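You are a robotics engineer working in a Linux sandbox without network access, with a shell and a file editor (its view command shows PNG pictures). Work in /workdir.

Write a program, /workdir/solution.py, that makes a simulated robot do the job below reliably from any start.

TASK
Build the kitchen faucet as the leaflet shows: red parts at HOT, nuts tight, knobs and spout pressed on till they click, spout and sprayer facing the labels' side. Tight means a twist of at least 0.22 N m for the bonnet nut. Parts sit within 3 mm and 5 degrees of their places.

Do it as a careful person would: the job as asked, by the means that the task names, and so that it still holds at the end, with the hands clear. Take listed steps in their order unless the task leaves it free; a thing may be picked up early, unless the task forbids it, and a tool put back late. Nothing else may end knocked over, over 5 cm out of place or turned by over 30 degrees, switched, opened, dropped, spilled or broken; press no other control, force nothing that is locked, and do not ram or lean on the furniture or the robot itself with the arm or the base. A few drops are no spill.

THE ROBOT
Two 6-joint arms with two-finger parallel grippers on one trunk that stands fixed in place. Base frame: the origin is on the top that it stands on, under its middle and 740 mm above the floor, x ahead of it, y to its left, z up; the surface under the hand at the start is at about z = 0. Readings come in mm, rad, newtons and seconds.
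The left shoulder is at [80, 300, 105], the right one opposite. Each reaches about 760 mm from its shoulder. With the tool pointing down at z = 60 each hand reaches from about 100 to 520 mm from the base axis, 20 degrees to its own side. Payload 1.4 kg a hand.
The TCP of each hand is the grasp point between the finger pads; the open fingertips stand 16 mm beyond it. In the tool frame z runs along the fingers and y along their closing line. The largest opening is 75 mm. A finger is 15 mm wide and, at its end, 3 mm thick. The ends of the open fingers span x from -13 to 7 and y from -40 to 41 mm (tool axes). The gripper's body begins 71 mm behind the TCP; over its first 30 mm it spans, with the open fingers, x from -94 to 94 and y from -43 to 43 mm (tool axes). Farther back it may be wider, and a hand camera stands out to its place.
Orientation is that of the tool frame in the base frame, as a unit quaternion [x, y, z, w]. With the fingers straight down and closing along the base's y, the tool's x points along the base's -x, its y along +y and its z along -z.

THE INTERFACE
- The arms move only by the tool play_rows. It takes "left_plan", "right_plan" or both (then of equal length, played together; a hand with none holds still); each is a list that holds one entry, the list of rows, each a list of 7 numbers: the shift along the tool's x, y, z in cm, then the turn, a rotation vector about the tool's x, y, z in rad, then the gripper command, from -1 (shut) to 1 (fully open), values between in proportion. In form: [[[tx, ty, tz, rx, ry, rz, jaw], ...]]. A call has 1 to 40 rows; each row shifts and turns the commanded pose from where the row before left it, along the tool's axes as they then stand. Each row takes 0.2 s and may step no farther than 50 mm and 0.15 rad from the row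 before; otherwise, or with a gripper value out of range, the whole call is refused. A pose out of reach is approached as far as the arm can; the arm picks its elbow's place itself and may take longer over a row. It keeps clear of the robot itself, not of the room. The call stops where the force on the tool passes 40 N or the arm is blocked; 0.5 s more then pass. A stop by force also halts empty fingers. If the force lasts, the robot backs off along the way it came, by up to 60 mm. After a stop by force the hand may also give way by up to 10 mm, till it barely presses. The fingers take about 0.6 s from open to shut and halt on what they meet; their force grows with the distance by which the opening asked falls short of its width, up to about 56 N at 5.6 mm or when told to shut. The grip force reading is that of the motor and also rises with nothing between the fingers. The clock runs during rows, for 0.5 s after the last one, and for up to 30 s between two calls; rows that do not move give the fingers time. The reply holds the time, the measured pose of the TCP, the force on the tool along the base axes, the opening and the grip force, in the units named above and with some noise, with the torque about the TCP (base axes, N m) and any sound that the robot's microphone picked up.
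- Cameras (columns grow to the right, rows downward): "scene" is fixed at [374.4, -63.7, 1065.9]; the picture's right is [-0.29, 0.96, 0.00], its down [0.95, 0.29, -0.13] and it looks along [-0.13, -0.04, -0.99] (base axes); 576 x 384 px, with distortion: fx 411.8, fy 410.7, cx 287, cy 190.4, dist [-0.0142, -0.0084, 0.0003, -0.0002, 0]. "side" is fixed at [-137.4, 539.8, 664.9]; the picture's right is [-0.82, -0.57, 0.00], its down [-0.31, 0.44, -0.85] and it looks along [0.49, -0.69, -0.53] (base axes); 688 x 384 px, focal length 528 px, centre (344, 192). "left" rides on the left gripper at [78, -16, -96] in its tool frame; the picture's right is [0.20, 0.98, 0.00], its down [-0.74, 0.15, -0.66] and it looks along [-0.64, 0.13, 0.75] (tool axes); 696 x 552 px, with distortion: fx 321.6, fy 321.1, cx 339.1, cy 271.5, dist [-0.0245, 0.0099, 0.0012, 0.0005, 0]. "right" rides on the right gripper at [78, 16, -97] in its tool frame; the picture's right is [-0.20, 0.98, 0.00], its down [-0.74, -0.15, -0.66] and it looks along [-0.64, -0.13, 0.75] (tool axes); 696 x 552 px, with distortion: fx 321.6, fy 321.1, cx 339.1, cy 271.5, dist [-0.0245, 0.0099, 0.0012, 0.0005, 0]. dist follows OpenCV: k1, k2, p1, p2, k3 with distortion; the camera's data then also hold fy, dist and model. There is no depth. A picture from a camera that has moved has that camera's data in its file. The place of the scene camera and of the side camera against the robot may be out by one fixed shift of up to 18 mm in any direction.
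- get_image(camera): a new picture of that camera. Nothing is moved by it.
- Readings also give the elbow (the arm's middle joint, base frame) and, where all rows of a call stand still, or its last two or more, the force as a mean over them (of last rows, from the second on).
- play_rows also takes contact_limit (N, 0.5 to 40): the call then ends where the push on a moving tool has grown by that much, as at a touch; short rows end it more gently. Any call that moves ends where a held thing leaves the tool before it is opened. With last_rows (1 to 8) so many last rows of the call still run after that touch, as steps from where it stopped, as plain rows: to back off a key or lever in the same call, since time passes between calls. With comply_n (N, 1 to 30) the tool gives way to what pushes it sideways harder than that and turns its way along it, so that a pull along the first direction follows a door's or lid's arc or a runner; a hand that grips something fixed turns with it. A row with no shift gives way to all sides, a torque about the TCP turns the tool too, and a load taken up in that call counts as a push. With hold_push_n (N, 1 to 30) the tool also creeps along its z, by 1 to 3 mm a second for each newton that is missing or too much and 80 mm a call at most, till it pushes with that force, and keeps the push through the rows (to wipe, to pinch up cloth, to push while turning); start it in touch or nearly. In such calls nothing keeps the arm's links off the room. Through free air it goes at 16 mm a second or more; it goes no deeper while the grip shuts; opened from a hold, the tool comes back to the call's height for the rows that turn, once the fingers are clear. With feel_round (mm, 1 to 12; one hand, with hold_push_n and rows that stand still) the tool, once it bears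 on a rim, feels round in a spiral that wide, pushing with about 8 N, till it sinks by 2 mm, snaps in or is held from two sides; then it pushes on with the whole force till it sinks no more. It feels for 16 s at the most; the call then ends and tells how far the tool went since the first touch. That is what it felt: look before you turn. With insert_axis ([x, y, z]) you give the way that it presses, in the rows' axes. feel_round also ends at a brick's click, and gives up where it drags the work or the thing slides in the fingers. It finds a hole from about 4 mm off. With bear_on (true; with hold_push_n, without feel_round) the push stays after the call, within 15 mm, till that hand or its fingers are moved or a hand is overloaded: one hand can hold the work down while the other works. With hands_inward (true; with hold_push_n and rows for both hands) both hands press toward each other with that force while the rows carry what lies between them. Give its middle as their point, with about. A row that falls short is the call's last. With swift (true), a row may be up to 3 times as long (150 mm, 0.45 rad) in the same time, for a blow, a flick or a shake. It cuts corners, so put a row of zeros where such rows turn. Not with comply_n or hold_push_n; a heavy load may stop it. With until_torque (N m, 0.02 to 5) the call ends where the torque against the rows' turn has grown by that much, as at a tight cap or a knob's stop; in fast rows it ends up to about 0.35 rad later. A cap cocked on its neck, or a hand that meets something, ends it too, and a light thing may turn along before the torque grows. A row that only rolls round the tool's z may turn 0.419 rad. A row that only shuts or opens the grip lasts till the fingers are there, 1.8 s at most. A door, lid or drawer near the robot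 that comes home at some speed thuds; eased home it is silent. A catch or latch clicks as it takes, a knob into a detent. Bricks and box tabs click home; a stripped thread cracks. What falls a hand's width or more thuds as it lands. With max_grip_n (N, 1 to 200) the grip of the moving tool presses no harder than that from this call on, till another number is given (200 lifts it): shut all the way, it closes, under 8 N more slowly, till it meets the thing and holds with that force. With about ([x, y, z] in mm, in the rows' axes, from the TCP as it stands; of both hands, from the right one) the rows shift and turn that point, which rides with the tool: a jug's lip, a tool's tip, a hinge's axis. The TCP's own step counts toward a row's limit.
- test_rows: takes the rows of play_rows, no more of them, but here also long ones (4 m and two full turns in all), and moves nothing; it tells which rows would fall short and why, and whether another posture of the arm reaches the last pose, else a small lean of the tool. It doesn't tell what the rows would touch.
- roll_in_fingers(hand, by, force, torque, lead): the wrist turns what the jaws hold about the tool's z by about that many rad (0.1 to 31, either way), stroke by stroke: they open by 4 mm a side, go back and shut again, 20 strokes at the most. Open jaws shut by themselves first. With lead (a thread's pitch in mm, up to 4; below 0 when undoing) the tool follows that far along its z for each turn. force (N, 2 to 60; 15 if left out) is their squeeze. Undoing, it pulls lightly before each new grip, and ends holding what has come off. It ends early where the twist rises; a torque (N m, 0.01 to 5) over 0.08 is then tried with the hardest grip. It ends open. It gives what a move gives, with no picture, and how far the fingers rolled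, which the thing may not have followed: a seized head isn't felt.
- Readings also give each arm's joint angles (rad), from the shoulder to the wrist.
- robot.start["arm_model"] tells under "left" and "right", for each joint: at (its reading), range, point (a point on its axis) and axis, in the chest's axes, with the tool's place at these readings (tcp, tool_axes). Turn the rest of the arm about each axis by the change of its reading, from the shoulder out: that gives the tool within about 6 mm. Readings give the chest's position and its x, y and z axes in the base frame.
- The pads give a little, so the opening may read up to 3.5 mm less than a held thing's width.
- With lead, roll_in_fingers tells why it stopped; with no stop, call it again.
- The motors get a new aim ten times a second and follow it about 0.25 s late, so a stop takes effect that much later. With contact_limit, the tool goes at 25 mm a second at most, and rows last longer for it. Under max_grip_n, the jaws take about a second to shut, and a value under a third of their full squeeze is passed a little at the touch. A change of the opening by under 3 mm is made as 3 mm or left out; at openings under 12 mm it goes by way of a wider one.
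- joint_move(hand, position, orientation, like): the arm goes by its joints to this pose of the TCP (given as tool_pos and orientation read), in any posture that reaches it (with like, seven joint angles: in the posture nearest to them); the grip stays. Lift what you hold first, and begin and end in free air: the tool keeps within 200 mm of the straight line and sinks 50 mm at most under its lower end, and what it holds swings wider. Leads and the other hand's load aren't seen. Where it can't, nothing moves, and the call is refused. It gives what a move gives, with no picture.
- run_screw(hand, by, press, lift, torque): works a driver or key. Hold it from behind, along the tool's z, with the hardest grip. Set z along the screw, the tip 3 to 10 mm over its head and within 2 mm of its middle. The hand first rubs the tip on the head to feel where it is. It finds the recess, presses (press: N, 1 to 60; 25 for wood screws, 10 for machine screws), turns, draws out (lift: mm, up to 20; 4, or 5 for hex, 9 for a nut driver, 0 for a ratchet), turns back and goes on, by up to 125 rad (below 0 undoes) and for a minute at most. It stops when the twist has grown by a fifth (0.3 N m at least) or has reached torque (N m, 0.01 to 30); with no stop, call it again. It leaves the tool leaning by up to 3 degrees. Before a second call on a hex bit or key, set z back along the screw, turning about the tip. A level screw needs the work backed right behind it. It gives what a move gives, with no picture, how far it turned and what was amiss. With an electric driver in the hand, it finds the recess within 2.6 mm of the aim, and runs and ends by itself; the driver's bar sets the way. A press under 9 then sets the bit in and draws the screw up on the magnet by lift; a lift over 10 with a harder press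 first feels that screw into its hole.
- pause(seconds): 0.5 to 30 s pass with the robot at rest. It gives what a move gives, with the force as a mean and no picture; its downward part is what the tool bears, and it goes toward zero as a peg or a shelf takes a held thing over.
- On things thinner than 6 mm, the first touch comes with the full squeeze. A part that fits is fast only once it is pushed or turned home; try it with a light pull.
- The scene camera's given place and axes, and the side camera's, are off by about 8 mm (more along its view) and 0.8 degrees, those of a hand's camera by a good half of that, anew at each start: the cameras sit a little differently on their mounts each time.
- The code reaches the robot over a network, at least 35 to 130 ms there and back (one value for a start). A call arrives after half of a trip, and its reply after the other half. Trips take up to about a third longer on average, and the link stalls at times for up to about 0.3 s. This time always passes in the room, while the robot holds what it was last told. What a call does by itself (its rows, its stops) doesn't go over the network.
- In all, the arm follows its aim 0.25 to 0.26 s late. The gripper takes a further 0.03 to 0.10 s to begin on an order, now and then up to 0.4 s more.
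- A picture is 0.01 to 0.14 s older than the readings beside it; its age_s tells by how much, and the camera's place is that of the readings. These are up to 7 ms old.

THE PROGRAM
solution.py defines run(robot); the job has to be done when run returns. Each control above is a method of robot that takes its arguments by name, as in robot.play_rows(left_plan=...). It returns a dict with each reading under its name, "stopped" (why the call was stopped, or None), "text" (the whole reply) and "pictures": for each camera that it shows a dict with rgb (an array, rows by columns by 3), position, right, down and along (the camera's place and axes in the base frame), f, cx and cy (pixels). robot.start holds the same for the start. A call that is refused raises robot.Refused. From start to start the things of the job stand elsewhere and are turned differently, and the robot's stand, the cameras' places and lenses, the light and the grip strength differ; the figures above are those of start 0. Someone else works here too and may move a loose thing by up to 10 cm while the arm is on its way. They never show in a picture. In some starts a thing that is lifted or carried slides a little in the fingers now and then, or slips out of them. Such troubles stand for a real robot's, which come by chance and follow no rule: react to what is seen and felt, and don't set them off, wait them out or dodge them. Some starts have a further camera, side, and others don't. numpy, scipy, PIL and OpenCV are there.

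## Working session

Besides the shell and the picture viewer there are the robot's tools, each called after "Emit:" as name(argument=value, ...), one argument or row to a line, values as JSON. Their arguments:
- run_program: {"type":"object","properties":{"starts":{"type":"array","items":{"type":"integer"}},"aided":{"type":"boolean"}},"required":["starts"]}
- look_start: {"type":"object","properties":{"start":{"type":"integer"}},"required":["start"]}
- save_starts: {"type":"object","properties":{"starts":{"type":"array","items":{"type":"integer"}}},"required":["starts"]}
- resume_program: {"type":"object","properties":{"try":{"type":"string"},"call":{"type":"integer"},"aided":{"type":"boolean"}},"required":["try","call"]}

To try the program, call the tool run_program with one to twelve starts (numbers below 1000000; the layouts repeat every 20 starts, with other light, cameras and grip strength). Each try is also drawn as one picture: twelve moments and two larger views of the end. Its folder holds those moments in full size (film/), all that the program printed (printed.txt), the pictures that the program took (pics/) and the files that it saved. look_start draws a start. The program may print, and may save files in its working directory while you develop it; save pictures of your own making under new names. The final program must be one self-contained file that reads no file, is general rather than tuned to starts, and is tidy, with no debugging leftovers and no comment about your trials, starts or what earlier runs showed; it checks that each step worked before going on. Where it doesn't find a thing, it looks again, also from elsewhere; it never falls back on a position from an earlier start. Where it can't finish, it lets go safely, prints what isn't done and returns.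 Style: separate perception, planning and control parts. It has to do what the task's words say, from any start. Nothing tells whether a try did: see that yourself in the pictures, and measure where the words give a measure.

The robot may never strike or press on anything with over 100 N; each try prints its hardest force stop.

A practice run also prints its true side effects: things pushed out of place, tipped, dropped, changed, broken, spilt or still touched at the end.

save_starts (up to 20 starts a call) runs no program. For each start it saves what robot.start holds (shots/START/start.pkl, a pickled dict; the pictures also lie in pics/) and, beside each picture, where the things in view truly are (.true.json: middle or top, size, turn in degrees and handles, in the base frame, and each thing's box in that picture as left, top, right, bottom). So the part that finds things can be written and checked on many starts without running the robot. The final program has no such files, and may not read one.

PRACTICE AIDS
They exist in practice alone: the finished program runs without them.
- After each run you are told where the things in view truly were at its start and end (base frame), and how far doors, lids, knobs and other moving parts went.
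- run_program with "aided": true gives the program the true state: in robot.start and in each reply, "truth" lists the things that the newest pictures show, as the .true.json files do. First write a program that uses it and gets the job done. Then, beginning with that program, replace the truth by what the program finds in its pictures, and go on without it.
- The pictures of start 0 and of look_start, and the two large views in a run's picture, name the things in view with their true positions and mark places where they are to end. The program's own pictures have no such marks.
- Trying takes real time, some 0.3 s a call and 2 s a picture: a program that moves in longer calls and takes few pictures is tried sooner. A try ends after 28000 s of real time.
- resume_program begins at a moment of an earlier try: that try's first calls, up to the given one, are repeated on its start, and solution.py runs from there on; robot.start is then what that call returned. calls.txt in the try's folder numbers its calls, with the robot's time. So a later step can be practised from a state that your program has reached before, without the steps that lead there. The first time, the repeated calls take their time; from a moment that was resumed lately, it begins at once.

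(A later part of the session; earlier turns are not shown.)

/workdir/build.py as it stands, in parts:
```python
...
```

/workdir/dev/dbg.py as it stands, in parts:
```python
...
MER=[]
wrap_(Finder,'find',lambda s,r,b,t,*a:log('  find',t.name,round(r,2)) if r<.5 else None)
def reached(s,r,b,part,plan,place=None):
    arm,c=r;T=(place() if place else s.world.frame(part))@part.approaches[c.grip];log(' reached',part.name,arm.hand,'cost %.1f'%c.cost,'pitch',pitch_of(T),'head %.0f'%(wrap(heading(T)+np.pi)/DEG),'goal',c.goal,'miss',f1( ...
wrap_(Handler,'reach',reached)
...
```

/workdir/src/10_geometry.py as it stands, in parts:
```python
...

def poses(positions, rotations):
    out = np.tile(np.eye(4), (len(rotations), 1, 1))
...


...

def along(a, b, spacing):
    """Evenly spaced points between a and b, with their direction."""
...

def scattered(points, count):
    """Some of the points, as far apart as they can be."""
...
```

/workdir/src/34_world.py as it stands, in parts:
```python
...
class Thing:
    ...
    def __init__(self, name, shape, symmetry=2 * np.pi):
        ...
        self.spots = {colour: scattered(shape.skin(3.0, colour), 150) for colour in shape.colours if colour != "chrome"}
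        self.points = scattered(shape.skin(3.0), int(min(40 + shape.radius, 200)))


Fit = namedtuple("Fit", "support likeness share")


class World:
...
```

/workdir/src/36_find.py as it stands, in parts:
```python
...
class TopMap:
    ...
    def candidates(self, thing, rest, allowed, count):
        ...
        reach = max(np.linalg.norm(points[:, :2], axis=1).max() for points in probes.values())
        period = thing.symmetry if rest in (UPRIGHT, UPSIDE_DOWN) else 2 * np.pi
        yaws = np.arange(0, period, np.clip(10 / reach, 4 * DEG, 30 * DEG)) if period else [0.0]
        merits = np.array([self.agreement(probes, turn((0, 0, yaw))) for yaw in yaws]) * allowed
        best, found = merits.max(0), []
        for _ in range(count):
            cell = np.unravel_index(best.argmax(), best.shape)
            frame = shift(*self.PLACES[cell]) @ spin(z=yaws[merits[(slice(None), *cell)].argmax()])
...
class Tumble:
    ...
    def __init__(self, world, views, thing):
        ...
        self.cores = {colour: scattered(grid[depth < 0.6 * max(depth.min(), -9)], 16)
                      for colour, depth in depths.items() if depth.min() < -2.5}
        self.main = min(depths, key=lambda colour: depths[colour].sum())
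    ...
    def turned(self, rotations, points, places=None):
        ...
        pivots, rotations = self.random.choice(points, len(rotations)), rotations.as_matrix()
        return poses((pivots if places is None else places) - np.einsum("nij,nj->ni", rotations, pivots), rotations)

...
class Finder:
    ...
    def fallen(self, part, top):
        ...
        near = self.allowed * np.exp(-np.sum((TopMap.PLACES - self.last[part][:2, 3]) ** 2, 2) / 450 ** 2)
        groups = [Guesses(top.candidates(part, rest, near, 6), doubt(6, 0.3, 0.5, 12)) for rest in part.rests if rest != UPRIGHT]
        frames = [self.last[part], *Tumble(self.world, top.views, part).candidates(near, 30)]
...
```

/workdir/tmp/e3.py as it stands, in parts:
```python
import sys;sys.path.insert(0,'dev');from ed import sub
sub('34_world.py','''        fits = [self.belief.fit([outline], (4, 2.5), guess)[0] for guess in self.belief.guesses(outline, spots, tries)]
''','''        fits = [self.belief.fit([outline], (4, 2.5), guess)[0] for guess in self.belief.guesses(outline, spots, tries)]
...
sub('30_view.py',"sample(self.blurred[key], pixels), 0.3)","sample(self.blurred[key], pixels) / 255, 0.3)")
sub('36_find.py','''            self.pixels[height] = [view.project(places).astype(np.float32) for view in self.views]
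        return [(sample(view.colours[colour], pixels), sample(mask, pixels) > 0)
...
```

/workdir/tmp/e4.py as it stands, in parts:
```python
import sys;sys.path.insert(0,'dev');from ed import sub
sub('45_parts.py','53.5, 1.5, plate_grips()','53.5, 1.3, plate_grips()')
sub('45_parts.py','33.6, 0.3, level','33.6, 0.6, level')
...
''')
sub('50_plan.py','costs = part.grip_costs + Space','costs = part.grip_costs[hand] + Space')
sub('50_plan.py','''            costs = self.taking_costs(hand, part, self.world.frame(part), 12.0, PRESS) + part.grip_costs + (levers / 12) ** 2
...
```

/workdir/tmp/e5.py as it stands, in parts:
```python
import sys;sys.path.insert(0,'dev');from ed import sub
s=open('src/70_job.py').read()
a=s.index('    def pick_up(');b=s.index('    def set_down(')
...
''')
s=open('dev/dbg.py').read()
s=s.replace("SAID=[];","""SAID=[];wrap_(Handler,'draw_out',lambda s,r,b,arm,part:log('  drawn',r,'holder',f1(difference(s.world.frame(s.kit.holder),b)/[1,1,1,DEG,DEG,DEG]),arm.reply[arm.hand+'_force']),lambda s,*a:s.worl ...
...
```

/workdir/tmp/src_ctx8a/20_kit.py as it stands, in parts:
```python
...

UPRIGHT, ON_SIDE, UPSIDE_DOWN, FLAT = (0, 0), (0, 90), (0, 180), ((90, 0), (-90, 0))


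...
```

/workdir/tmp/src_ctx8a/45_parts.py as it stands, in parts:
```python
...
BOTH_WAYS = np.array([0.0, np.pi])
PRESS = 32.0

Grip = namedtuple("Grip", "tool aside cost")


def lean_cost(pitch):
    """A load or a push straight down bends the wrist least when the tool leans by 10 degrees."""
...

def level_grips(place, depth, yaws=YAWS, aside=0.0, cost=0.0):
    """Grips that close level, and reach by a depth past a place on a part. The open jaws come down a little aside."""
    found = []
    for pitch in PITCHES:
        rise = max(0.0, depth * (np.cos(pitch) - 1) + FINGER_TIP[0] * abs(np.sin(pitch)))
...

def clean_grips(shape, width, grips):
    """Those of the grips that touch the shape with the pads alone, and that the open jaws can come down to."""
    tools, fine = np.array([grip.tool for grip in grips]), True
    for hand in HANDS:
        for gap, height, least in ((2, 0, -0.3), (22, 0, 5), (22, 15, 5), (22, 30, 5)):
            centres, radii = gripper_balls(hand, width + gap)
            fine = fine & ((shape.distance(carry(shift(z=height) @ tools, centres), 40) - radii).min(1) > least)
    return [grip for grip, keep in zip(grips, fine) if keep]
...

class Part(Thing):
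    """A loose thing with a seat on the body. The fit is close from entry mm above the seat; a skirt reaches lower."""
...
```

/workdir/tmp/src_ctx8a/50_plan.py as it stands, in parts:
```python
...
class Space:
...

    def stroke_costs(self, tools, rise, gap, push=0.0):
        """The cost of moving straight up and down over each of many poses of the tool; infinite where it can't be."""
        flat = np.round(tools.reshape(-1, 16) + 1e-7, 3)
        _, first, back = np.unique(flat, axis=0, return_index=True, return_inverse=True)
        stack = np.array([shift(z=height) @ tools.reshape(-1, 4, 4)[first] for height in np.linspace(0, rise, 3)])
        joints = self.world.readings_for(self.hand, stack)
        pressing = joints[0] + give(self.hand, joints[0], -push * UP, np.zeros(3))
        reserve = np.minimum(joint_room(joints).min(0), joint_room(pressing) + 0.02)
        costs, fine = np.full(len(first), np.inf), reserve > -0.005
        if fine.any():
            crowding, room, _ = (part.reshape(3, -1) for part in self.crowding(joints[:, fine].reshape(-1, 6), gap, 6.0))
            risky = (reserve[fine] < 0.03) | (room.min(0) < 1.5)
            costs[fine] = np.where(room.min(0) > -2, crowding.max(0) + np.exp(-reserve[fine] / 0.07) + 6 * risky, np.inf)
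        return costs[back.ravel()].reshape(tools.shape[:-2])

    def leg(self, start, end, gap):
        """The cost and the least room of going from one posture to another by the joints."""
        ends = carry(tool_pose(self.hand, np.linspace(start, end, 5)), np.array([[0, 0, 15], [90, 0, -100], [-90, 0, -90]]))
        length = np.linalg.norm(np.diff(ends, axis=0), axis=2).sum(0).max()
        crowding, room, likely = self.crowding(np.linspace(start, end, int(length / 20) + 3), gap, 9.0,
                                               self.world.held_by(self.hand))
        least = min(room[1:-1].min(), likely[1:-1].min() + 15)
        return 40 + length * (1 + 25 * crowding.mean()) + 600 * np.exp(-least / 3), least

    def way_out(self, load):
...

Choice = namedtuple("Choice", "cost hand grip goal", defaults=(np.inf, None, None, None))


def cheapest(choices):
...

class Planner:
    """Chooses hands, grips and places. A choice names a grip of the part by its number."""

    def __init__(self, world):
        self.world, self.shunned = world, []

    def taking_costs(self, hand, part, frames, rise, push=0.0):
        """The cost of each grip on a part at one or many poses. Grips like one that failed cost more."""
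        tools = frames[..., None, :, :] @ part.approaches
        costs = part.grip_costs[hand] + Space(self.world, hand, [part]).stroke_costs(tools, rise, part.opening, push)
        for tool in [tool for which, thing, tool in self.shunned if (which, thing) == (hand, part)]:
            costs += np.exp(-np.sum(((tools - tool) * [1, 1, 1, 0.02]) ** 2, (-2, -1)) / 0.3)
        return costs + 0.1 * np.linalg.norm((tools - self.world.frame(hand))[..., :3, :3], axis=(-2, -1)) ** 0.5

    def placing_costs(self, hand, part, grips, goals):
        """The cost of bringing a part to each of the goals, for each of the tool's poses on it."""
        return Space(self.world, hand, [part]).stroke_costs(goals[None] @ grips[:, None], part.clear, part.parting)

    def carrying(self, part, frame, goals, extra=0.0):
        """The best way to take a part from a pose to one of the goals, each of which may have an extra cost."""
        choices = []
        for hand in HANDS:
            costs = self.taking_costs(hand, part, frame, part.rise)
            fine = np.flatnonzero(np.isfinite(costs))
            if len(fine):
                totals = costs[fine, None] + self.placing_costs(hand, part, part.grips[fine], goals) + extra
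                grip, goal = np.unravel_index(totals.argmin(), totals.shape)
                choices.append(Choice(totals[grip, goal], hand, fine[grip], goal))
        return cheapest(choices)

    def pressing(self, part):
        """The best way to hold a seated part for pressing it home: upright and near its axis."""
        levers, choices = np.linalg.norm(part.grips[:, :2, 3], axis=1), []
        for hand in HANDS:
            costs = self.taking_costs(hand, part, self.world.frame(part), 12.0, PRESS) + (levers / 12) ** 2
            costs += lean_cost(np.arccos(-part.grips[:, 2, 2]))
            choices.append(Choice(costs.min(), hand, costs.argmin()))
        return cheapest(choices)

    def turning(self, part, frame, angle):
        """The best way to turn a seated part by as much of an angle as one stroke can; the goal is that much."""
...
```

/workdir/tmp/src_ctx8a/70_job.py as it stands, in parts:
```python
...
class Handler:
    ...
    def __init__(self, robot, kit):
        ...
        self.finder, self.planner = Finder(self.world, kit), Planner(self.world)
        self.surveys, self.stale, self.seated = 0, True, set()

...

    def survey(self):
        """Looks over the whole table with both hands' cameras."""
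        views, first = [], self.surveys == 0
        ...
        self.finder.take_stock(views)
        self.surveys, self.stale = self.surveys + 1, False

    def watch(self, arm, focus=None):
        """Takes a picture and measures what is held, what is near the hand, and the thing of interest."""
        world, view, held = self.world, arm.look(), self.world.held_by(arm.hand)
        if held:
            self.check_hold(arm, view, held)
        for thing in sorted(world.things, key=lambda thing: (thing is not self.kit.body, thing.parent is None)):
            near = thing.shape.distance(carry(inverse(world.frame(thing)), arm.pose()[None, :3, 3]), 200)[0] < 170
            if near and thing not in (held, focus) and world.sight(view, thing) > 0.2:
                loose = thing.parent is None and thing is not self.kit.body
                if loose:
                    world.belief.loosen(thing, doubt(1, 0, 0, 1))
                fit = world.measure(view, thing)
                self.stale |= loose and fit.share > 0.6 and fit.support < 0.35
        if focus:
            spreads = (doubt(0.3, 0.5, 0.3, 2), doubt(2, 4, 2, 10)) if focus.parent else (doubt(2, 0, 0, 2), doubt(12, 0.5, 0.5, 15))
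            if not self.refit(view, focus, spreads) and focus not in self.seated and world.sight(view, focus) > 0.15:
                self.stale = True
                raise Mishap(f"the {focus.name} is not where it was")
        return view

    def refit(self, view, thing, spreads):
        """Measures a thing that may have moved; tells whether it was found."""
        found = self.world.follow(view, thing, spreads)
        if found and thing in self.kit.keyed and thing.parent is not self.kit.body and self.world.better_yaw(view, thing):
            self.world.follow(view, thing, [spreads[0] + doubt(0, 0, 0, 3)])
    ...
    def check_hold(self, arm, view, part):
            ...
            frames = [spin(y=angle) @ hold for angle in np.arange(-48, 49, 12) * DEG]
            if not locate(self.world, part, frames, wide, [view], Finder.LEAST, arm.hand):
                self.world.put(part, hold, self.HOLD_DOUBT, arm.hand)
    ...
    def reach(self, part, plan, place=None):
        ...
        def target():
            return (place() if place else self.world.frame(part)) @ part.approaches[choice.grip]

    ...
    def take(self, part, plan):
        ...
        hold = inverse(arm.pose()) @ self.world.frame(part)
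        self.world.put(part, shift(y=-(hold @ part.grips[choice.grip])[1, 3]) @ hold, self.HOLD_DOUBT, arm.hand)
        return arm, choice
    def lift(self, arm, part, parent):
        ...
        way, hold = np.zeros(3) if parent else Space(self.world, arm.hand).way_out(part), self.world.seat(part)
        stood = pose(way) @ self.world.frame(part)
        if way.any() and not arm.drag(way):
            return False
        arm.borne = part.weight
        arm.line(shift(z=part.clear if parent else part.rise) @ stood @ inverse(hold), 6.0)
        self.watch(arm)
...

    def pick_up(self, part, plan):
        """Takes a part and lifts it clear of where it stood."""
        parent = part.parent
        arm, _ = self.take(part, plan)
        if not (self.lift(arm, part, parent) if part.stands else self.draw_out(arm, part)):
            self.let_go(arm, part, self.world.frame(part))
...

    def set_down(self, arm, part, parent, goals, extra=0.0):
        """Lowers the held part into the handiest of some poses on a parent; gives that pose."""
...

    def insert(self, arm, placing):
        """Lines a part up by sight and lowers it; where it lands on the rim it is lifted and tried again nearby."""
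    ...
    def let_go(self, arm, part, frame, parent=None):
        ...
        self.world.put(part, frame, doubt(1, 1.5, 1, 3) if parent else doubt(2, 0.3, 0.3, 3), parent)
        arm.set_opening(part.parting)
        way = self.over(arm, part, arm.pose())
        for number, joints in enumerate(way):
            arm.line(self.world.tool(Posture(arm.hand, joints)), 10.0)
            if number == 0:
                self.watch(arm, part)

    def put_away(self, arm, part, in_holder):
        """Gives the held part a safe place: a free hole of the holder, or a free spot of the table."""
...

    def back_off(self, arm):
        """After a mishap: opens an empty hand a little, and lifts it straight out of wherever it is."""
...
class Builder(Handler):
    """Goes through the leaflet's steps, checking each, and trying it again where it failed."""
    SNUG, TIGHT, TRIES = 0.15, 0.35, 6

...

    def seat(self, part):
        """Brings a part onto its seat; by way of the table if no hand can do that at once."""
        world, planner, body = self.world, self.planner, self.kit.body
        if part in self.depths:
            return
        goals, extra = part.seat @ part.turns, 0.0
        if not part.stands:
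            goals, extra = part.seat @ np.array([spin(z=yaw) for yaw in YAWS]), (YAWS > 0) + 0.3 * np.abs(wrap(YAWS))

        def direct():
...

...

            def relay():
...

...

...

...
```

```bash
cd /workdir && cat > tmp/e1.py <<'E'
import sys;sys.path.insert(0,'dev');from ed import sub
sub('10_geometry.py','def poses(positions, rotations):','def pose_array(positions, rotations):')
sub('36_find.py','return poses((pivots','return pose_array((pivots')
sub('20_kit.py','''UPRIGHT, ON_SIDE, UPSIDE_DOWN, FLAT = (0, 0), (0, 90), (0, 180), ((90, 0), (-90, 0))
''','''UPRIGHT, ON_SIDE, UPSIDE_DOWN = (0, 0), (0, 90), (0, 180)
ANY_WAY_UP, FLAT = (ON_SIDE, UPSIDE_DOWN), ((90, 0), (-90, 0))
''')
sub('34_world.py','''int(min(40 + shape.radius, 200)))
''','''int(min(40 + shape.radius, 200)))

    def period(self, rest):
        """The turn on the table after which it looks the same in a rest; 0 if it is round."""
        return self.symmetry if rest in (UPRIGHT, UPSIDE_DOWN) else 2 * np.pi
''')
sub('36_find.py','''        period = thing.symmetry if rest in (UPRIGHT, UPSIDE_DOWN) else 2 * np.pi
        yaws = np.arange(0, period, np.clip(10 / reach, 4 * DEG, 30 * DEG)) if period else [0.0]
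''','''        yaws = np.arange(0, thing.period(rest) or DEG, np.clip(10 / reach, 4 * DEG, 30 * DEG))
''')
sub('36_find.py','''doubt(6, 0.3, 0.5, 12)) for rest in part.rests if rest != UPRIGHT]''','''doubt(6, 0.3, 0.5, 12)) for rest in part.rests]''')
sub('10_geometry.py','''def along(a, b, spacing):''','''def upright(frame):
    return tilt(frame) < 12 * DEG


def along(a, b, spacing):''')
s=open('src/45_parts.py').read()
a=s.index('Grip = namedtuple');b=s.index('def lean_cost')
s=s[:a]+'''LEANS = np.array([spin(y=angle * DEG) for angle in (0, -9, 9)])

Grip = namedtuple("Grip", "tool aside cost fitting", defaults=(0.0,))


class Grips:
    """Ways to hold a part, each with a cost for either hand, and a further one for fitting the part while held so."""

    def __init__(self, grips):
        self.each, self.tools = grips, np.reshape([grip.tool for grip in grips], (-1, 4, 4))
        self.approaches = np.reshape([grip.tool @ shift(y=grip.aside) for grip in grips], (-1, 4, 4))
        self.costs, self.fitting = (dict(zip(HANDS, np.reshape([np.broadcast_to(grip[k], 2) for grip in grips], (-1, 2)).T))
                                    for k in (2, 3))


'''+s[b:]
open('src/45_parts.py','w').write(s)
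sub('45_parts.py','PRESS = 32.0\n\nLEANS','PRESS = 32.0\nLEANS')
sub('45_parts.py','yaws=YAWS, aside=0.0, cost=0.0):','yaws=YAWS, aside=0.0, cost=0.0, pitches=PITCHES):')
sub('45_parts.py','for pitch in PITCHES:','for pitch in pitches:')
sub('45_parts.py','''def clean_grips(shape, width, grips):
    """Those of the grips that touch the shape with the pads alone, and that the open jaws can come down to."""
    tools, fine = np.array([grip.tool for grip in grips]), True
''','''def grips_all_round(bar, depths, steepest, step):
    """Grips across the z axis of a frame on a part, from all sides, and up to so many degrees from along that axis."""
    pitches = np.arange(-steepest, steepest + 1, step) * DEG
    return [Grip(bar @ grip.tool, 0.0, 0.5 + 0.2 * (max(depths) - depth))
            for depth in depths for grip in level_grips(np.zeros(3), depth, pitches=pitches)]


def clean_grips(shape, width, grips, up=UP):
    """Those of the grips that touch the shape with the pads alone, and that the open jaws can come down to."""
    tools, fine = np.reshape([grip.tool for grip in grips], (-1, 4, 4)), True
''')
sub('45_parts.py','carry(shift(z=height) @ tools, centres)','carry(pose(height * up) @ tools, centres)')
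s=open('src/45_parts.py').read()
a=s.index('class Part(Thing)')
s=s[:a]+'''Falls = namedtuple("Falls", "rests bars depths steepest step")


def round_falls(height, depths, top):
    """A round part may land any way up; it is held at a height, or as far from its top."""
    return Falls(ANY_WAY_UP, [shift(z=height), shift(z=top - height) @ spin(x=np.pi)], depths, 90, 6)


CARTRIDGE_FALLS = Falls([ON_SIDE], [shift(z=43)], (3, 6), 132, 6)
SPRAYER_FALLS = Falls(FLAT, [shift(z=46)], (6, 10), 132, 6)
SPOUT_FALLS = Falls(FLAT, [shift(z=70), shift(z=95), *[pose(arc_point(a)) @ spin(y=-a) for a in np.arange(0, 2.2, 0.5)]],
                    (6, 12), 130, 10)


class Part(Thing):
    """A loose thing with a seat on the body. The fit is close from entry mm above the seat; a skirt reaches lower."""
    SIZE_DOUBT = 0.01

    def __init__(self, name, shape, symmetry, seat, entry, width, newtons, grips, falls, stands=True, skirt=0.0):
        super().__init__(name, shape, symmetry)
        self.seat, self.entry, self.width, self.weight, self.stands = seat, entry, width, newtons, stands
        self.grips, self.falls, self.clear = Grips(grips), falls, entry + skirt + 8
        self.rests, self.most_tilt = (falls.rests, np.pi) if falls else ((), 50 * DEG)
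        self.leans = LEANS if falls and stands else LEANS[:1]
        self.opening, self.parting = min(width + 22, FULL_GAP), width + 10
        self.rise = 20.0 if stands else self.clear
        self.turns = np.array([spin(z=yaw) for yaw in (np.arange(0, 2 * np.pi - 1e-6, symmetry) if symmetry else YAWS)])

    def grips_at(self, frame):
        """The usual grips while the part is upright; else those on its bars that come from above."""
        if upright(frame) or not self.falls:
            return self.grips
        up, grips = frame[2, :3], [grip for bar in self.falls.bars for grip in grips_all_round(bar, *self.falls[2:])]
        grips = [grip for grip in grips if up @ grip.tool[:3, 2] < -np.cos(55 * DEG) and abs(up @ grip.tool[:3, 1]) < 0.5]
        return Grips([grip._replace(fitting=self.fitting(grip.tool)) for grip in clean_grips(self.shape, round(self.width), grips, up)])

    def fitting(self, tool):
        """How hard the part is to fit in a grip: the tool should be steep, and its camera see the part's lower end."""
        lean = np.arccos(np.clip(-tool[2, 2], -1, 1))
        if lean > 80 * DEG:
            return np.inf
        return lean_cost(lean) + (2 * (tool[2, 0] > 0.35) if self.stands else 3 * unseen(self.shape, round(self.width), tool))


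class Kit:
    """All the things of the job, with the parts in the leaflet's order."""
    NUT_TRAVEL, SNAP_TRAVEL = 5.7, 2.0

    def __init__(self):
        self.body, self.holder = Thing("body", BODY), Thing("holder", HOLDER, np.pi)
        self.plate = Part("deck plate", PLATE, np.pi, shift(z=44.7), 11.0, 53.5, 1.3, plate_grips(), None, skirt=22.3)
        self.cartridges = [Part(f"{colour} cartridge", cartridge(colour), np.pi, shift(y=y, z=52.7), 25.3, 11.5, 0.3,
                                cartridge_grips(), CARTRIDGE_FALLS) for colour, y in VALVE_Y.items()]
        self.nuts = [Part("bonnet nut", NUT, 0, shift(y=y, z=76.5), 20.5, 33.6, 0.6, level_grips(7 * UP, 4),
                          round_falls(7, [4], 11.5), skirt=9.0) for y in VALVE_Y.values()]
        self.knobs = [Part(f"{colour} knob", knob(colour), 0, shift(y=y, z=90.0), 16.0, 45.6, 0.5, level_grips(18 * UP, 10),
                           round_falls(18, [10], 35.5)) for colour, y in VALVE_Y.items()]
        self.ring = Part("spout ring", RING, 0, shift(z=70.0), 8.0, 42.2, 0.3, level_grips(7.5 * UP, 4.5),
                         round_falls(7.5, [4.5], 14.6))
        self.spout = Part("spout", SPOUT, 2 * np.pi, shift(z=55.5), 22.5, 18.2, 1.5, spout_grips(), SPOUT_FALLS, stands=False)
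        self.sprayer = Part("side sprayer", SPRAYER, 2 * np.pi, shift(y=GUIDE_Y, z=29.6), 28.4, 29.0, 1.0,
                            sprayer_grips(), SPRAYER_FALLS, stands=False)
        self.keyed = [*self.cartridges, self.sprayer]
        self.parts = [self.plate, *self.cartridges, *self.nuts, *self.knobs, self.ring, self.spout, self.sprayer]
'''
open('src/45_parts.py','w').write(s)

# planner
s=open('src/50_plan.py').read()
a=s.index('    def stroke_costs');b=s.index('    def leg(')
s=s[:a]+'''    def stroke_costs(self, tools, rise, gap, push=0.0):
        """The cost of moving straight up and down over each of many poses of the tool; infinite where it can't be."""
        def costs_of(some):
            joints = self.world.readings_for(self.hand, np.array([shift(z=height) @ some for height in np.linspace(0, rise, 3)]))
            pressing = joints[0] + give(self.hand, joints[0], -push * UP, np.zeros(3))
            reserve = np.minimum(joint_room(joints).min(0), joint_room(pressing) + 0.02)
            found, fine = np.full(len(some), np.inf), reserve > -0.005
            if fine.any():
                crowding, room, _ = (part.reshape(3, -1) for part in self.crowding(joints[:, fine].reshape(-1, 6), gap, 6.0))
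                risky = (reserve[fine] < 0.03) | (room.min(0) < 1.5)
                found[fine] = np.where(room.min(0) > -2, crowding.max(0) + np.exp(-reserve[fine] / 0.07) + 6 * risky, np.inf)
            return found

        centres, radii = gripper_balls(self.hand, round(gap))
        costs, likely = np.full(tools.shape[:-2], np.inf), tools[..., 2, 2] < -0.15
        for centre, radius in zip(centres[radii > 12], radii[radii > 12]):
            likely &= tools[..., 2, :3] @ centre + tools[..., 2, 3] > radius - 2
        if likely.any():
            first, back = kinds(tools[likely].reshape(-1, 16))
            batches = np.array_split(tools[likely][first], len(first) // 500 + 1)
            costs[likely] = np.concatenate([costs_of(batch) for batch in batches])[back]
        return costs

'''+s[b:]
a=s.index('class Planner:')
s=s[:a]+'''class Planner:
    """Chooses hands, grips and places."""

    def __init__(self, world):
        self.world, self.shunned = world, []

    def taking_costs(self, hand, part, grips, frames, rise, push=0.0):
        """The cost of each grip on a part at one or many poses. Grips like one that failed cost more."""
        tools = frames[..., None, :, :] @ grips.approaches
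        costs = grips.costs[hand] + Space(self.world, hand, [part]).stroke_costs(tools, rise, part.opening, push)
        for tool in [tool for which, thing, tool in self.shunned if (which, thing) == (hand, part)]:
            costs += np.exp(-np.sum(((tools - tool) * [1, 1, 1, 0.02]) ** 2, (-2, -1)) / 0.3)
        return costs + 0.1 * np.linalg.norm((tools - self.world.frame(hand))[..., :3, :3], axis=(-2, -1)) ** 0.5

    def placing_costs(self, hand, part, tools, goals):
        """For each of the tool's poses on a part the cost of reaching each goal, in each lean that is allowed there."""
        leans = LEANS[:1] if goals.parent else part.leans
        tools = (self.world.frame(goals.parent) @ goals.frames)[:, None] @ tools[:, None, None] @ leans
        costs = Space(self.world, hand, [part]).stroke_costs(tools, part.clear, part.parting)
        return costs + np.reshape(goals.costs, (-1, 1)) + 1.5 * (np.arange(len(leans)) > 0)

    def carrying_costs(self, hand, part, grips, frames, goals):
        """The cost of each grip for taking a part from one or many poses to the handiest of the goals."""
        costs = self.taking_costs(hand, part, grips, frames, part.rise) + (grips.fitting[hand] if goals.parent else 0.0)
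        least, placing = np.min(np.atleast_2d(costs), 0), np.full(costs.shape[-1], np.inf)
        best = np.argsort(least)[:min(np.isfinite(least).sum(), 250)]
        if len(best):
            first, back = kinds(grips.tools[best].reshape(-1, 16) if part.symmetry else grips.tools[best, 2])
            placing[best] = self.placing_costs(hand, part, grips.tools[best[first]], goals).min((1, 2))[back]
        return costs + placing

    def carrying(self, part, goals):
        """The best way to take a part from where it is to one of the goals."""
        frame = self.world.frame(part)
        grips = part.grips_at(frame)
        return cheapest(Choice(cost, hand, grip) for hand in HANDS
                        for cost, grip in zip(self.carrying_costs(hand, part, grips, frame, goals), grips.each))

    def pressing(self, part):
        """The best way to hold a seated part for pressing it home: upright and near its axis."""
        grips, frame = part.grips, self.world.frame(part)
        extra = np.sum((grips.tools[:, :2, 3] / 12) ** 2, 1) + lean_cost(np.arccos(-grips.tools[:, 2, 2]))
        return cheapest(Choice(cost, hand, grip) for hand in HANDS
                        for cost, grip in zip(self.taking_costs(hand, part, grips, frame, 12.0, PRESS) + extra, grips.each))

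    def turning(self, part, frame, angle):
        """The best way to turn a seated part by as much of an angle as one stroke can; the goal is that much."""
        angles, choices = np.linspace(0, angle, int(np.ceil(abs(angle) / YAWS[1] - 0.01)) + 1), []
        for hand in HANDS:
            costs = self.taking_costs(hand, part, part.grips, frame @ np.array([spin(z=yaw) for yaw in angles]), 8.0)
            totals = np.maximum.accumulate(costs, 0)[1:] + 0.8 * angle / angles[1:, None]
            step, grip = np.unravel_index(totals.argmin(), totals.shape)
            choices.append(Choice(totals[step, grip], hand, part.grips.each[grip], angles[step + 1]))
        return cheapest(choices)

    def viewing(self, place, distance, eyes):
        """The best way to look at a place from nearby, and from elsewhere than some eyes; the goal is the tool's pose."""
        angles, choices = lattice([YAWS, np.arange(0, 50, 10) * DEG]), []
        tools = np.array([pose(place, aim(yaw, pitch)) @ shift(z=-distance) for yaw, pitch in angles])
        for hand in HANDS:
            costs = Space(self.world, hand).stroke_costs(tools, 0.0, FULL_GAP) + lean_cost(angles[:, 1])
            for eye in eyes:
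                costs += 3 * np.exp(-np.sum(((tools @ CAMERA_MOUNT[hand])[:, :3, 3] - eye) ** 2, 1) / 100 ** 2)
            choices.append(Choice(costs.min(), hand, None, tools[costs.argmin()]))
        return cheapest(choices)

    def table_spots(self, part, rest, near):
        """Free poses of a part on the table in one of its rests, by preference near a place."""
        yaws = np.arange(0, part.period(rest) or DEG, 45 * DEG)
        places = lattice([np.arange(120.0, 460, 20), np.arange(-300.0, 301, 20), yaws])
        frames = pose_array(places * [1, 1, 0], about_axis(2, places[:, 2])) @ resting(part.shape, rest)
        points = carry(frames, part.points[:30])
        rooms = [shape.distance(carry(inward, points), 70) for shape, inward in Space(self.world, HANDS[0], [part]).obstacles]
        rooms = np.min(rooms + self.world.clutter.distances(points), (0, 2))
        merits = np.where(rooms > 15, rooms - 0.15 * np.linalg.norm(places[:, :2] - near, axis=1), -np.inf)
        return frames[spread_out(places, merits, [45, 45, 0.5], 4 + 4 * len(yaws))]

    def stopovers(self, part, goals):
        """Places on the table where a part can be taken anew, each with the cost of going on to one of the goals."""
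        rests = [UPRIGHT] * part.stands + [rest for rest in part.rests if rest != UPSIDE_DOWN and not upright(self.world.frame(part))]
        frames, costs = [np.zeros((0, 4, 4))], [np.zeros(0)]
        for rest in rests:
            if len(spots := self.table_spots(part, rest, (240, 0))):
                grips = part.grips_at(spots[0])
                onward = np.min([self.carrying_costs(hand, part, grips, spots, goals) for hand in HANDS], (0, 2))
                frames.append((spots[np.isfinite(onward), None] @ part.turns).reshape(-1, 4, 4))
                costs.append(np.repeat(onward[np.isfinite(onward)], len(part.turns)))
        return Goals(None, np.vstack(frames), np.concatenate(costs))

    def resting_places(self, part):
        """Places on the table that are handy for a held part; those where it stands firm and upright are best."""
        frame, rests = self.world.frame(part), (UPRIGHT, *part.rests)
        groups = [(self.table_spots(part, rest, frame[:2, 3])[:, None] @ part.turns).reshape(-1, 4, 4) for rest in rests]
        costs = np.repeat([4.0 * ((rest == UPRIGHT) != part.stands) for rest in rests], [len(group) for group in groups])
        return Goals(None, np.vstack(groups), costs + np.linalg.norm((np.vstack(groups) - frame)[:, :3], axis=(1, 2)) / 200)
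'''
open('src/50_plan.py','w').write(s)
sub('50_plan.py','''Choice = namedtuple("Choice", "cost hand grip goal", defaults=(np.inf, None, None, None))
''','''Choice = namedtuple("Choice", "cost hand grip goal", defaults=(np.inf, None, None, None))
Goals = namedtuple("Goals", "parent frames costs", defaults=(0.0,))
''')
sub('10_geometry.py','''def scattered(points, count):''','''def kinds(rows):
    """The numbers of the rows that differ, and for each row which of those it equals."""
    _, first, back = np.unique(np.round(rows + 1e-7, 3), axis=0, return_index=True, return_inverse=True)
    return first, back.ravel()


def scattered(points, count):''')

# job
J='70_job.py'
sub(J,'self.surveys, self.stale, self.seated = 0, True, set()','self.surveys, self.stale, self.seated, self.holder_failed = 0, True, set(), False')
sub(J,'''    def survey(self):
        """Looks over the whole table with both hands' cameras."""''','''    def survey(self, part):
        """Looks over the whole table with both hands' cameras, and closely at a part if that is in doubt."""''')
sub(J,'''        self.surveys, self.stale = self.surveys + 1, False
''','''        self.surveys, self.stale = self.surveys + 1, False
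        if part in self.finder.doubted:
            self.inspect(part, views)

    def inspect(self, part, views):
        """Looks at a part that may have fallen from one side after another, until two searches agree."""
        world, finder, eyes = self.world, self.finder, []
        for _ in range(5):
            frame = world.frame(part) if part in world.things else pose(finder.last[part][:3, 3] * [1, 1, 0])
            choice = self.planner.viewing(carry(frame, part.shape.middle), 70 + part.shape.radius, eyes)
            if not np.isfinite(choice.cost):
                break
            arm = self.use(choice.hand)
            self.travel(arm, arm.readings_for(choice.goal), FULL_GAP)
            finder.lose(part)
            views.append(self.watch(arm))
            eyes.append(views[-1].camera[:3, 3])
            found = finder.find(part, views)
            finder.map_clutter(views)
            if found and len(eyes) > 1 and part.lies_alike(frame, world.frame(part)):
                finder.doubted.remove(part)
                return
        raise Mishap(f"how the {part.name} lies is not clear")
''')
sub('34_world.py','''else 2 * np.pi
''','''else 2 * np.pi

    def lies_alike(self, a, b):
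        """Whether it fills the same space, the same way up, at two poses."""
        return a[:3, 2] @ b[:3, 2] > 0.95 and self.shape.distance(carry(inverse(a) @ b, self.points)).max() < 7
''')
sub(J,'''                self.stale = True
                raise Mishap(f"the {focus.name} is not where it was")''','''                self.finder.doubted.add(focus)
                raise Mishap(f"the {focus.name} is not where it was")''')
sub(J,'''        if found and thing in self.kit.keyed and thing.parent is not self.kit.body and self.world.better_yaw(view, thing):''',
'''        keyed = thing in self.kit.keyed and (thing.parent in HANDS or thing.parent is None and upright(self.world.frame(thing)))
        if found and keyed and self.world.better_yaw(view, thing):''')
sub(J,'locate(self.world, part, frames, wide, [view]','locate(self.world, part, [Guesses(frames, wide)], [view]')
sub(J,'@ part.approaches[choice.grip]','@ choice.grip.tool @ shift(y=choice.grip.aside)')
sub(J,'(hold @ part.grips[choice.grip])','(hold @ choice.grip.tool)')
sub(J,'axis() @ nut.grips[choice.grip]','axis() @ choice.grip.tool')
sub(J,'''        stood = pose(way) @ self.world.frame(part)
''','''        stood = pose(way) @ self.world.frame(part)
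        height = part.rise if upright(stood) and stood[2, 3] < 5 else max(part.rise, part.clear)
''')
sub(J,'shift(z=part.clear if parent else part.rise) @ stood','shift(z=height) @ stood')
sub(J,'''        if not (self.lift(arm, part, parent) if part.stands else self.draw_out(arm, part)):''','''        in_hole = not part.stands and tilt(self.world.frame(part)) < 40 * DEG
        if not (self.draw_out(arm, part) if in_hole else self.lift(arm, part, parent)):''')
s=open('src/'+J).read()
a=s.index('    def set_down');b=s.index('    def insert(')
s=s[:a]+'''    def set_down(self, arm, part, goals):
        """Lowers the held part into the handiest of some goals; gives its pose there."""
        hold = self.world.seat(part)
        costs = self.planner.placing_costs(arm.hand, part, inverse(hold)[None], goals)[0]
        if not np.isfinite(costs).any():
            raise Mishap(f"the {part.name} can't be set down as it is held")
        goal, lean = np.unravel_index(costs.argmin(), costs.shape)
        placing = Placing(self.world, part, goals.parent, goals.frames[goal] @ inverse(hold) @ LEANS[lean] @ hold)
        self.travel(arm, raised(arm.hand, arm.readings_for(placing.tool(part.clear)), (0, 16))[-1])
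        self.watch(arm)
        arm.line(placing.tool(part.clear if goals.parent else 10))
        if not (self.insert(arm, placing) if goals.parent else arm.feel_to(placing.tool(-2), 3.5) < 9):
            arm.line(placing.tool(part.clear))
            raise Mishap(f"the {part.name} does not go into its place")
        return self.world.frame(goals.parent) @ goals.frames[goal]

'''+s[b:]
a=s.index('    def put_away');b=s.index('    def back_off(')
s=s[:a]+'''    def put_away(self, arm, part):
        """Gives the held part a safe place: a free hole of the holder if it needs one, or a free spot of the table."""
        holder, holes = self.kit.holder, [] if part.stands or self.holder_failed else self.finder.holes()
        frames = np.array([inverse(self.world.frame(holder)) @ hole @ spin(z=yaw) for hole in holes for yaw in YAWS])
        self.holder_failed = True
        frame = self.set_down(arm, part, Goals(holder, frames) if holes else self.planner.resting_places(part))
        self.holder_failed = False
        self.let_go(arm, part, frame)

'''+s[b:]
a=s.index('    def seat(self, part)');b=s.index('    def face(')
s=s[:a]+'''    def seat(self, part):
        """Brings a part onto its seat; by way of the table if no hand can do that at once."""
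        if part in self.depths:
            return
        goals = Goals(self.kit.body, part.seat @ part.turns)
        if not part.stands:
            goals = Goals(self.kit.body, part.seat @ np.array([spin(z=yaw) for yaw in YAWS]), (YAWS > 0) + 0.3 * np.abs(wrap(YAWS)))
        self.relay(part, goals)
        arm = self.pick_up(part, goals)
        arm.snapped = False
        self.set_down(arm, part, goals)
        if arm.snapped:
            self.depths[part] = self.kit.SNAP_TRAVEL
        self.leave(arm, part)

    def relay(self, part, goals):
        """Moves a part, or turns it over, on the table where that eases its way to the goals."""
        for _ in range(3):
            direct, fallen = self.planner.carrying(part, goals).cost, not upright(self.world.frame(part))
            if direct < 5:
                return
            stopovers = self.planner.stopovers(part, goals)
            if not len(stopovers.frames) or self.planner.carrying(part, stopovers).cost + 1 >= direct:
                return
            arm = self.pick_up(part, stopovers)
            self.let_go(arm, part, self.set_down(arm, part, stopovers))
            if not fallen:
                return
            self.finder.doubted.add(part)
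            self.survey(part)

'''+s[b:]
open('src/'+J,'w').write(s)
sub(J,'''    def pick_up(self, part, plan):
        """Takes a part and lifts it clear of where it stood."""
        parent = part.parent
        arm, _ = self.take(part, plan)''','''    def pick_up(self, part, goals):
        """Takes a part in a grip that suits some goals, and lifts it clear of where it stood."""
        parent = part.parent
        arm, _ = self.take(part, lambda: self.planner.carrying(part, goals))''')
sub(J,'''        arm.set_opening(part.parting)
        way = self.over''','''        arm.set_opening(part.parting)
        centres, radii = gripper_balls(arm.hand, round(part.parting))
        rising = inverse(self.world.frame(part)) @ np.array([shift(z=height) for height in range(10, 90, 8)]) @ arm.pose()
        if not part.stands and (part.shape.distance(carry(rising, centres), 40) - radii).min() < 0:
            arm.line(arm.pose() @ shift(z=-35), 10.0)
        way = self.over''')
sub(J,'def recover(self, last_resort=False):','def recover(self):')
sub(J,'self.put_away(arm, part, not part.stands and not last_resort)','self.put_away(arm, part)')
sub(J,'''                    self.world.forget(part)
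                self.stale |=''','''                    self.finder.lose(part)
                    self.finder.doubted.add(part)
                self.stale |=''')
sub(J,'''                if self.stale or part not in self.world.things:
                    self.survey()''','''                if self.stale or part not in self.world.things or part in self.finder.doubted:
                    self.survey(part)''')
sub(J,'''        for number in range(self.TRIES):
            try:
                if any(self.world.held_by(hand) for hand in HANDS):
                    self.recover(number > 1)''','''        for _ in range(self.TRIES):
            try:
                if any(self.world.held_by(hand) for hand in HANDS):
                    self.recover()''')
sub(J,'0.15, 0.35, 6','0.15, 0.35, 8')
D='dev/dbg.py'
sub(D,'@part.approaches[c.grip];','@c.grip.tool@shift(y=c.grip.aside);')
sub(D,"'goal',c.goal,","'lean %.0f'%(np.arctan2(-c.grip.tool[2,0],-c.grip.tool[2,2])/DEG),f1(c.grip.tool[:3,3]),'goal',c.goal,")
sub(D,"lambda s,r,b,t,*a:log('  find',t.name,round(r,2)) if r<.5 else None)","lambda s,r,b,t,*a:log('  find',t.name,round(r,2),*([f1(s.world.middle(t)),'tilt %.0f'%(tilt(s.world.frame(t))/DEG)] if r else []),'%.0fs'%(time.time()-b)) if r<.5 or t in s.doubted else None,lambda *a:time.time())\nwrap_(Planner,'carrying',lambda s,r,b,part,g:log('  plan',part.name,'->',getattr(g.parent,'name','table'),r.hand,'%.1f'%r.cost,'%.0fs'%(time.time()-b)) if r.cost>5 or not upright(s.world.frame(part)) else None,lambda *a:time.time())\nwrap_(Handler,'set_down',lambda s,r,b,arm,part,g:log('  down',part.name,f1(r[:3,3]),'tilt %.0f'%(tilt(r)/DEG),'is %.0f'%(tilt(s.world.frame(part))/DEG),'pitch',pitch_of(arm.pose())))")
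E
python3 tmp/e1.py && python3 build.py && cd tmp && OMP_NUM_THREADS=1 python3 -c "
import sys,time;sys.path.insert(0,'/workdir/dev')
from hx import *
t=time.time();k=Kit();print(time.time()-t)
for p in [k.cartridges[0],k.nuts[0],k.knobs[0],k.ring,k.sprayer,k.spout]:
    for r in p.rests:
        t=time.time();g=p.grips_at(resting(p.shape,r));print(p.name,r,len(g.each),np.isfinite(g.fitting['left']).sum(),round(g.fitting['left'].min(),2),'%.1fs'%(time.time()-t))
"
```

```text
1.807800531387329
red cartridge (0, 90) 214 112 0.38 0.1s
bonnet nut (0, 90) 136 53 0.38 0.1s
bonnet nut (0, 180) 456 0 inf 0.1s
red knob (0, 90) 112 44 0.38 0.1s
red knob (0, 180) 456 0 inf 0.1s
spout ring (0, 90) 112 44 0.38 0.1s
spout ring (0, 180) 456 0 inf 0.1s
side sprayer (90, 0) 163 52 3.38 0.2s
side sprayer (-90, 0) 153 44 3.38 0.2s
spout (90, 0) 376 153 1.35 1.4s
spout (-90, 0) 385 160 0.84 1.4s
```

```bash
cd /workdir && cat > tmp/g3.py <<'E'
import sys
sys.path.insert(0,'/workdir/dev')
from fallen import *
for s in map(int,sys.argv[1:]):
    B,V=case(s,0);W=B.world;F=B.finder;kit=B.kit
    for t in kit.parts:
        if t not in W.things: F.last[t]=shift(300,-50,100);F.doubted.add(t)
    t0=time.time();F.take_stock(V);print('==',s,'%.0fs'%(time.time()-t0),report(B,s),flush=True)
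    for p in kit.parts:
        if p in W.things and not upright(W.frame(p)):
            goals=Goals(kit.body,p.seat@(p.turns if p.stands else np.array([spin(z=y) for y in YAWS])))
            t0=time.time();d=B.planner.carrying(p,goals);t1=time.time();st=B.planner.stopovers(p,goals);t2=time.time()
            r=B.planner.carrying(p,st) if len(st.frames) else Choice();t3=time.time()
            def say(c): return '%.1f'%c.cost+('' if not np.isfinite(c.cost) else ' %s pitch %.0f lean %.0f'%(c.hand,np.arccos(-(W.frame(p)@c.grip.tool)[2,2])/DEG,np.arctan2(-c.grip.tool[2,0],-c.grip.tool[2,2])/DEG))
            print('  ',p.name,'tilt %.0f'%(tilt(W.frame(p))/DEG),'direct',say(d),'| relay',say(r),'| onward',np.min(st.costs,initial=99).round(1),len(st.frames),'| %.0f %.0f %.0f s'%(t1-t0,t2-t1,t3-t2),flush=True)
E
export OMP_NUM_THREADS=1; cd tmp; (python3 g3.py 215 216 218 > g3a.txt 2>&1 &) ; timeout 560 python3 g3.py 217 202 > g3b.txt 2>&1; cat g3a.txt g3b.txt
```

```text
Traceback (most recent call last):
  File "/workdir/tmp/g3.py", line 8, in <module>
    t0=time.time();F.take_stock(V);print('==',s,'%.0fs'%(time.time()-t0),report(B,s),flush=True)
                   ~~~~~~~~~~~~^^^
  File "/workdir/dev/lib.py", line 1430, in take_stock
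    self.find(thing, views)
    ~~~~~~~~~^^^^^^^^^^^^^^
  File "/workdir/dev/lib.py", line 1403, in find
    groups = [self.standing(thing, top)] + (self.fallen(thing, top) if thing in self.doubted else [])
                                            ~~~~~~~~~~~^^^^^^^^^^^^
  File "/workdir/dev/lib.py", line 1397, in fallen
    frames = [self.last[part], *Tumble(self.world, top.views, part).candidates(near, 30)]
                                ~~~~~~~~~~~~~~~~~~~~~~~~~~~~~~~~~~~~~~~~~~~~~~^^^^^^^^^^
  File "/workdir/dev/lib.py", line 1242, in candidates
    shape, random, cores, frames = self.thing.shape, self.random, np.vstack(list(self.cores.values())), []
                                                                  ~~~~~~~~~^^^^^^^^^^^^^^^^^^^^^^^^^^^
ValueError: need at least one array to concatenate
Traceback (most recent call last):
  File "/workdir/tmp/g3.py", line 8, in <module>
    t0=time.time();F.take_stock(V);print('==',s,'%.0fs'%(time.time()-t0),report(B,s),flush=True)
                   ~~~~~~~~~~~~^^^
  File "/workdir/dev/lib.py", line 1430, in take_stock
    self.find(thing, views)
    ~~~~~~~~~^^^^^^^^^^^^^^
  File "/workdir/dev/lib.py", line 1403, in find
    groups = [self.standing(thing, top)] + (self.fallen(thing, top) if thing in self.doubted else [])
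                                            ~~~~~~~~~~~^^^^^^^^^^^^
  File "/workdir/dev/lib.py", line 1397, in fallen
    frames = [self.last[part], *Tumble(self.world, top.views, part).candidates(near, 30)]
                                ~~~~~~~~~~~~~~~~~~~~~~~~~~~~~~~~~~~~~~~~~~~~~~^^^^^^^^^^
  File "/workdir/dev/lib.py", line 1242, in candidates
    shape, random, cores, frames = self.thing.shape, self.random, np.vstack(list(self.cores.values())), []
                                                                  ~~~~~~~~~^^^^^^^^^^^^^^^^^^^^^^^^^^^
ValueError: need at least one array to concatenate
```

```bash
cd /workdir && python3 - <<'E'
import sys;sys.path.insert(0,'dev');from ed import sub
sub('36_find.py',"if depth.min() < -2.5}","if depth.min() < 0.4 * np.min(list(depths.values()))}")
E
python3 build.py; export OMP_NUM_THREADS=1; cd tmp; (python3 g3.py 215 216 218 > g3a.txt 2>&1 &) ; timeout 570 python3 g3.py 217 202 > g3b.txt 2>&1; cat g3a.txt g3b.txt
```

```text
== 215 94s deck plate: 358mm tilt 27/153 | red cartridge: 3mm tilt 90/90 | blue cartridge: 2mm tilt 90/90 | bonnet nut: 2mm tilt 0/0 | bonnet nut: 3mm tilt 180/180 | red knob: 2mm tilt 90/90 | blue knob: 4mm tilt 90/90 | spout ring: 2mm tilt 0/0 | spout: 157mm tilt 1/99 | side sprayer: 3mm tilt 90/91
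   deck plate tilt 27 direct inf | relay inf | onward 1.0 20 | 0 2 0 s
   red cartridge tilt 90 direct inf | relay 13.6 right pitch 23 lean 108 | onward 0.5 110 | 0 7 0 s
   blue cartridge tilt 90 direct inf | relay 12.4 right pitch 33 lean -60 | onward 0.5 104 | 0 6 1 s
   bonnet nut tilt 180 direct inf | relay 4.6 left pitch 48 lean -132 | onward 1.0 1032 | 0 4 1 s
   red knob tilt 90 direct 4.5 right pitch 44 lean -48 | relay 3.1 left pitch 24 lean -114 | onward 0.4 1056 | 0 4 9 s
   blue knob tilt 90 direct inf | relay 2.9 left pitch 30 lean 120 | onward 0.5 1056 | 0 4 6 s
   side sprayer tilt 90 direct inf | relay inf | onward 5.3 34 | 0 9 0 s
== 216 85s deck plate: [270. -14.  12.] tilt 0 | red cartridge: 2mm tilt 90/90 | blue cartridge: 1mm tilt 90/90 | bonnet nut: [207. 123.   6.] tilt 0 | bonnet nut: [204.  53.   6.] tilt 180 | red knob: 2mm tilt 0/0 | blue knob: 2mm tilt 180/180 | spout ring: [200. -71.   7.] tilt 0 | spout: 458mm tilt 0/145 | side sprayer: MISSING?
   red cartridge tilt 90 direct inf | relay 7.9 left pitch 36 lean 126 | onward 0.5 98 | 0 5 1 s
   blue cartridge tilt 90 direct 13.5 left pitch 28 lean -66 | relay 5.4 right pitch 24 lean -66 | onward 0.4 102 | 0 6 1 s
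   bonnet nut tilt 180 direct inf | relay 5.0 right pitch 48 lean -132 | onward 0.9 960 | 0 3 1 s
== 217 86s deck plate: 2mm tilt 0/0 | red cartridge: 1mm tilt 0/0 | blue cartridge: 2mm tilt 90/90 | bonnet nut: 3mm tilt 0/0 | bonnet nut: 3mm tilt 180/180 | red knob: 4mm tilt 180/180 | blue knob: 3mm tilt 163/180 | spout ring: 3mm tilt 0/0 | spout: 3mm tilt 103/104 | side sprayer: 3mm tilt 90/91
   blue cartridge tilt 90 direct inf | relay 5.1 left pitch 12 lean 102 | onward 0.5 96 | 0 7 3 s
   bonnet nut tilt 180 direct inf | relay 5.3 left pitch 48 lean -132 | onward 1.0 1008 | 0 4 1 s
   red knob tilt 180 direct inf | relay 4.5 left pitch 48 lean -132 | onward 0.5 984 | 0 4 1 s
   blue knob tilt 163 direct inf | relay 3.8 left pitch 27 lean 138 | onward 0.5 984 | 0 5 2 s
   spout tilt 103 direct 2.1 left pitch 54 lean -50 | relay 6.0 left pitch 24 lean -80 | onward 3.5 16 | 2 8 2 s
   side sprayer tilt 90 direct inf | relay 6.3 right pitch 0 lean -90 | onward 4.9 41 | 0 9 1 s
== 202 82s deck plate: 2mm tilt 0/0 | red cartridge: 2mm tilt 90/90 | blue cartridge: 0mm tilt 90/90 | bonnet nut: 1mm tilt 0/0 | bonnet nut: 0mm tilt 0/0 | red knob: 1mm tilt 90/90 | blue knob: 2mm tilt 166/90 | spout ring: 1mm tilt 157/155 | spout: MISSING | side sprayer: MISSING
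   red cartridge tilt 90 direct 14.2 right pitch 21 lean -72 | relay 12.5 right pitch 8 lean -96 | onward 0.5 106 | 0 5 1 s
   blue cartridge tilt 90 direct 12.2 left pitch 23 lean 72 | relay 3.2 right pitch 36 lean -54 | onward 0.4 100 | 0 5 3 s
   red knob tilt 90 direct 3.1 left pitch 18 lean 72 | relay 2.7 left pitch 0 lean 90 | onward 0.5 1056 | 0 3 6 s
   blue knob tilt 166 direct inf | relay 3.8 left pitch 36 lean 144 | onward 0.4 1008 | 0 4 1 s
   spout ring tilt 157 direct inf | relay 5.9 right pitch 31 lean -126 | onward 0.9 1008 | 0 3 2 s
```

```bash
cd /workdir && cat tmp/g3a.txt | tail -12; for s in 215 216 217 218 202; do ls runs/035_start$s/pics | tail -1; done; python3 mont.py tmp/a.png 2 1.4 $(for s in 215 216 217 218 202; do ls runs/035_start$s/pics/*scene.png | tail -1; done)
```

```text
== 216 85s deck plate: [270. -14.  12.] tilt 0 | red cartridge: 2mm tilt 90/90 | blue cartridge: 1mm tilt 90/90 | bonnet nut: [207. 123.   6.] tilt 0 | bonnet nut: [204.  53.   6.] tilt 180 | red knob: 2mm tilt 0/0 | blue knob: 2mm tilt 180/180 | spout ring: [200. -71.   7.] tilt 0 | spout: 458mm tilt 0/145 | side sprayer: MISSING?
   red cartridge tilt 90 direct inf | relay 7.9 left pitch 36 lean 126 | onward 0.5 98 | 0 5 1 s
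   blue cartridge tilt 90 direct 13.5 left pitch 28 lean -66 | relay 5.4 right pitch 24 lean -66 | onward 0.4 102 | 0 6 1 s
   bonnet nut tilt 180 direct inf | relay 5.0 right pitch 48 lean -132 | onward 0.9 960 | 0 3 1 s
   blue knob tilt 180 direct inf | relay 4.4 right pitch 48 lean -132 | onward 0.4 1032 | 0 4 1 s
== 218 83s deck plate: [250. -18.  12.] tilt 0 | red cartridge: 3mm tilt 90/90 | blue cartridge: 2mm tilt 90/90 | bonnet nut: [163.  86.   6.] tilt 0 | bonnet nut: [297.  75.   6.] tilt 180 | red knob: 143mm tilt 180/180 | blue knob: 141mm tilt 180/180 | spout ring: [ 273. -243.    7.] tilt 0 | spout: 200mm tilt 0/70 | side sprayer: 3mm tilt 90/91
   red cartridge tilt 90 direct inf | relay inf | onward 0.5 106 | 0 6 0 s
   blue cartridge tilt 90 direct 3.9 left pitch 24 lean 66 | relay 3.0 left pitch 30 lean 60 | onward 0.5 108 | 0 6 3 s
   bonnet nut tilt 180 direct inf | relay 6.6 right pitch 42 lean -138 | onward 1.0 1008 | 0 3 0 s
   red knob tilt 180 direct inf | relay 4.1 left pitch 36 lean 144 | onward 0.5 1032 | 0 4 1 s
   blue knob tilt 180 direct inf | relay 4.4 left pitch 48 lean -132 | onward 0.5 1032 | 0 3 1 s
   side sprayer tilt 90 direct inf | relay inf | onward 5.4 69 | 0 8 0 s
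297_scene.png
322_scene.png
301_scene.png
300_scene.png
310_scene.png
```

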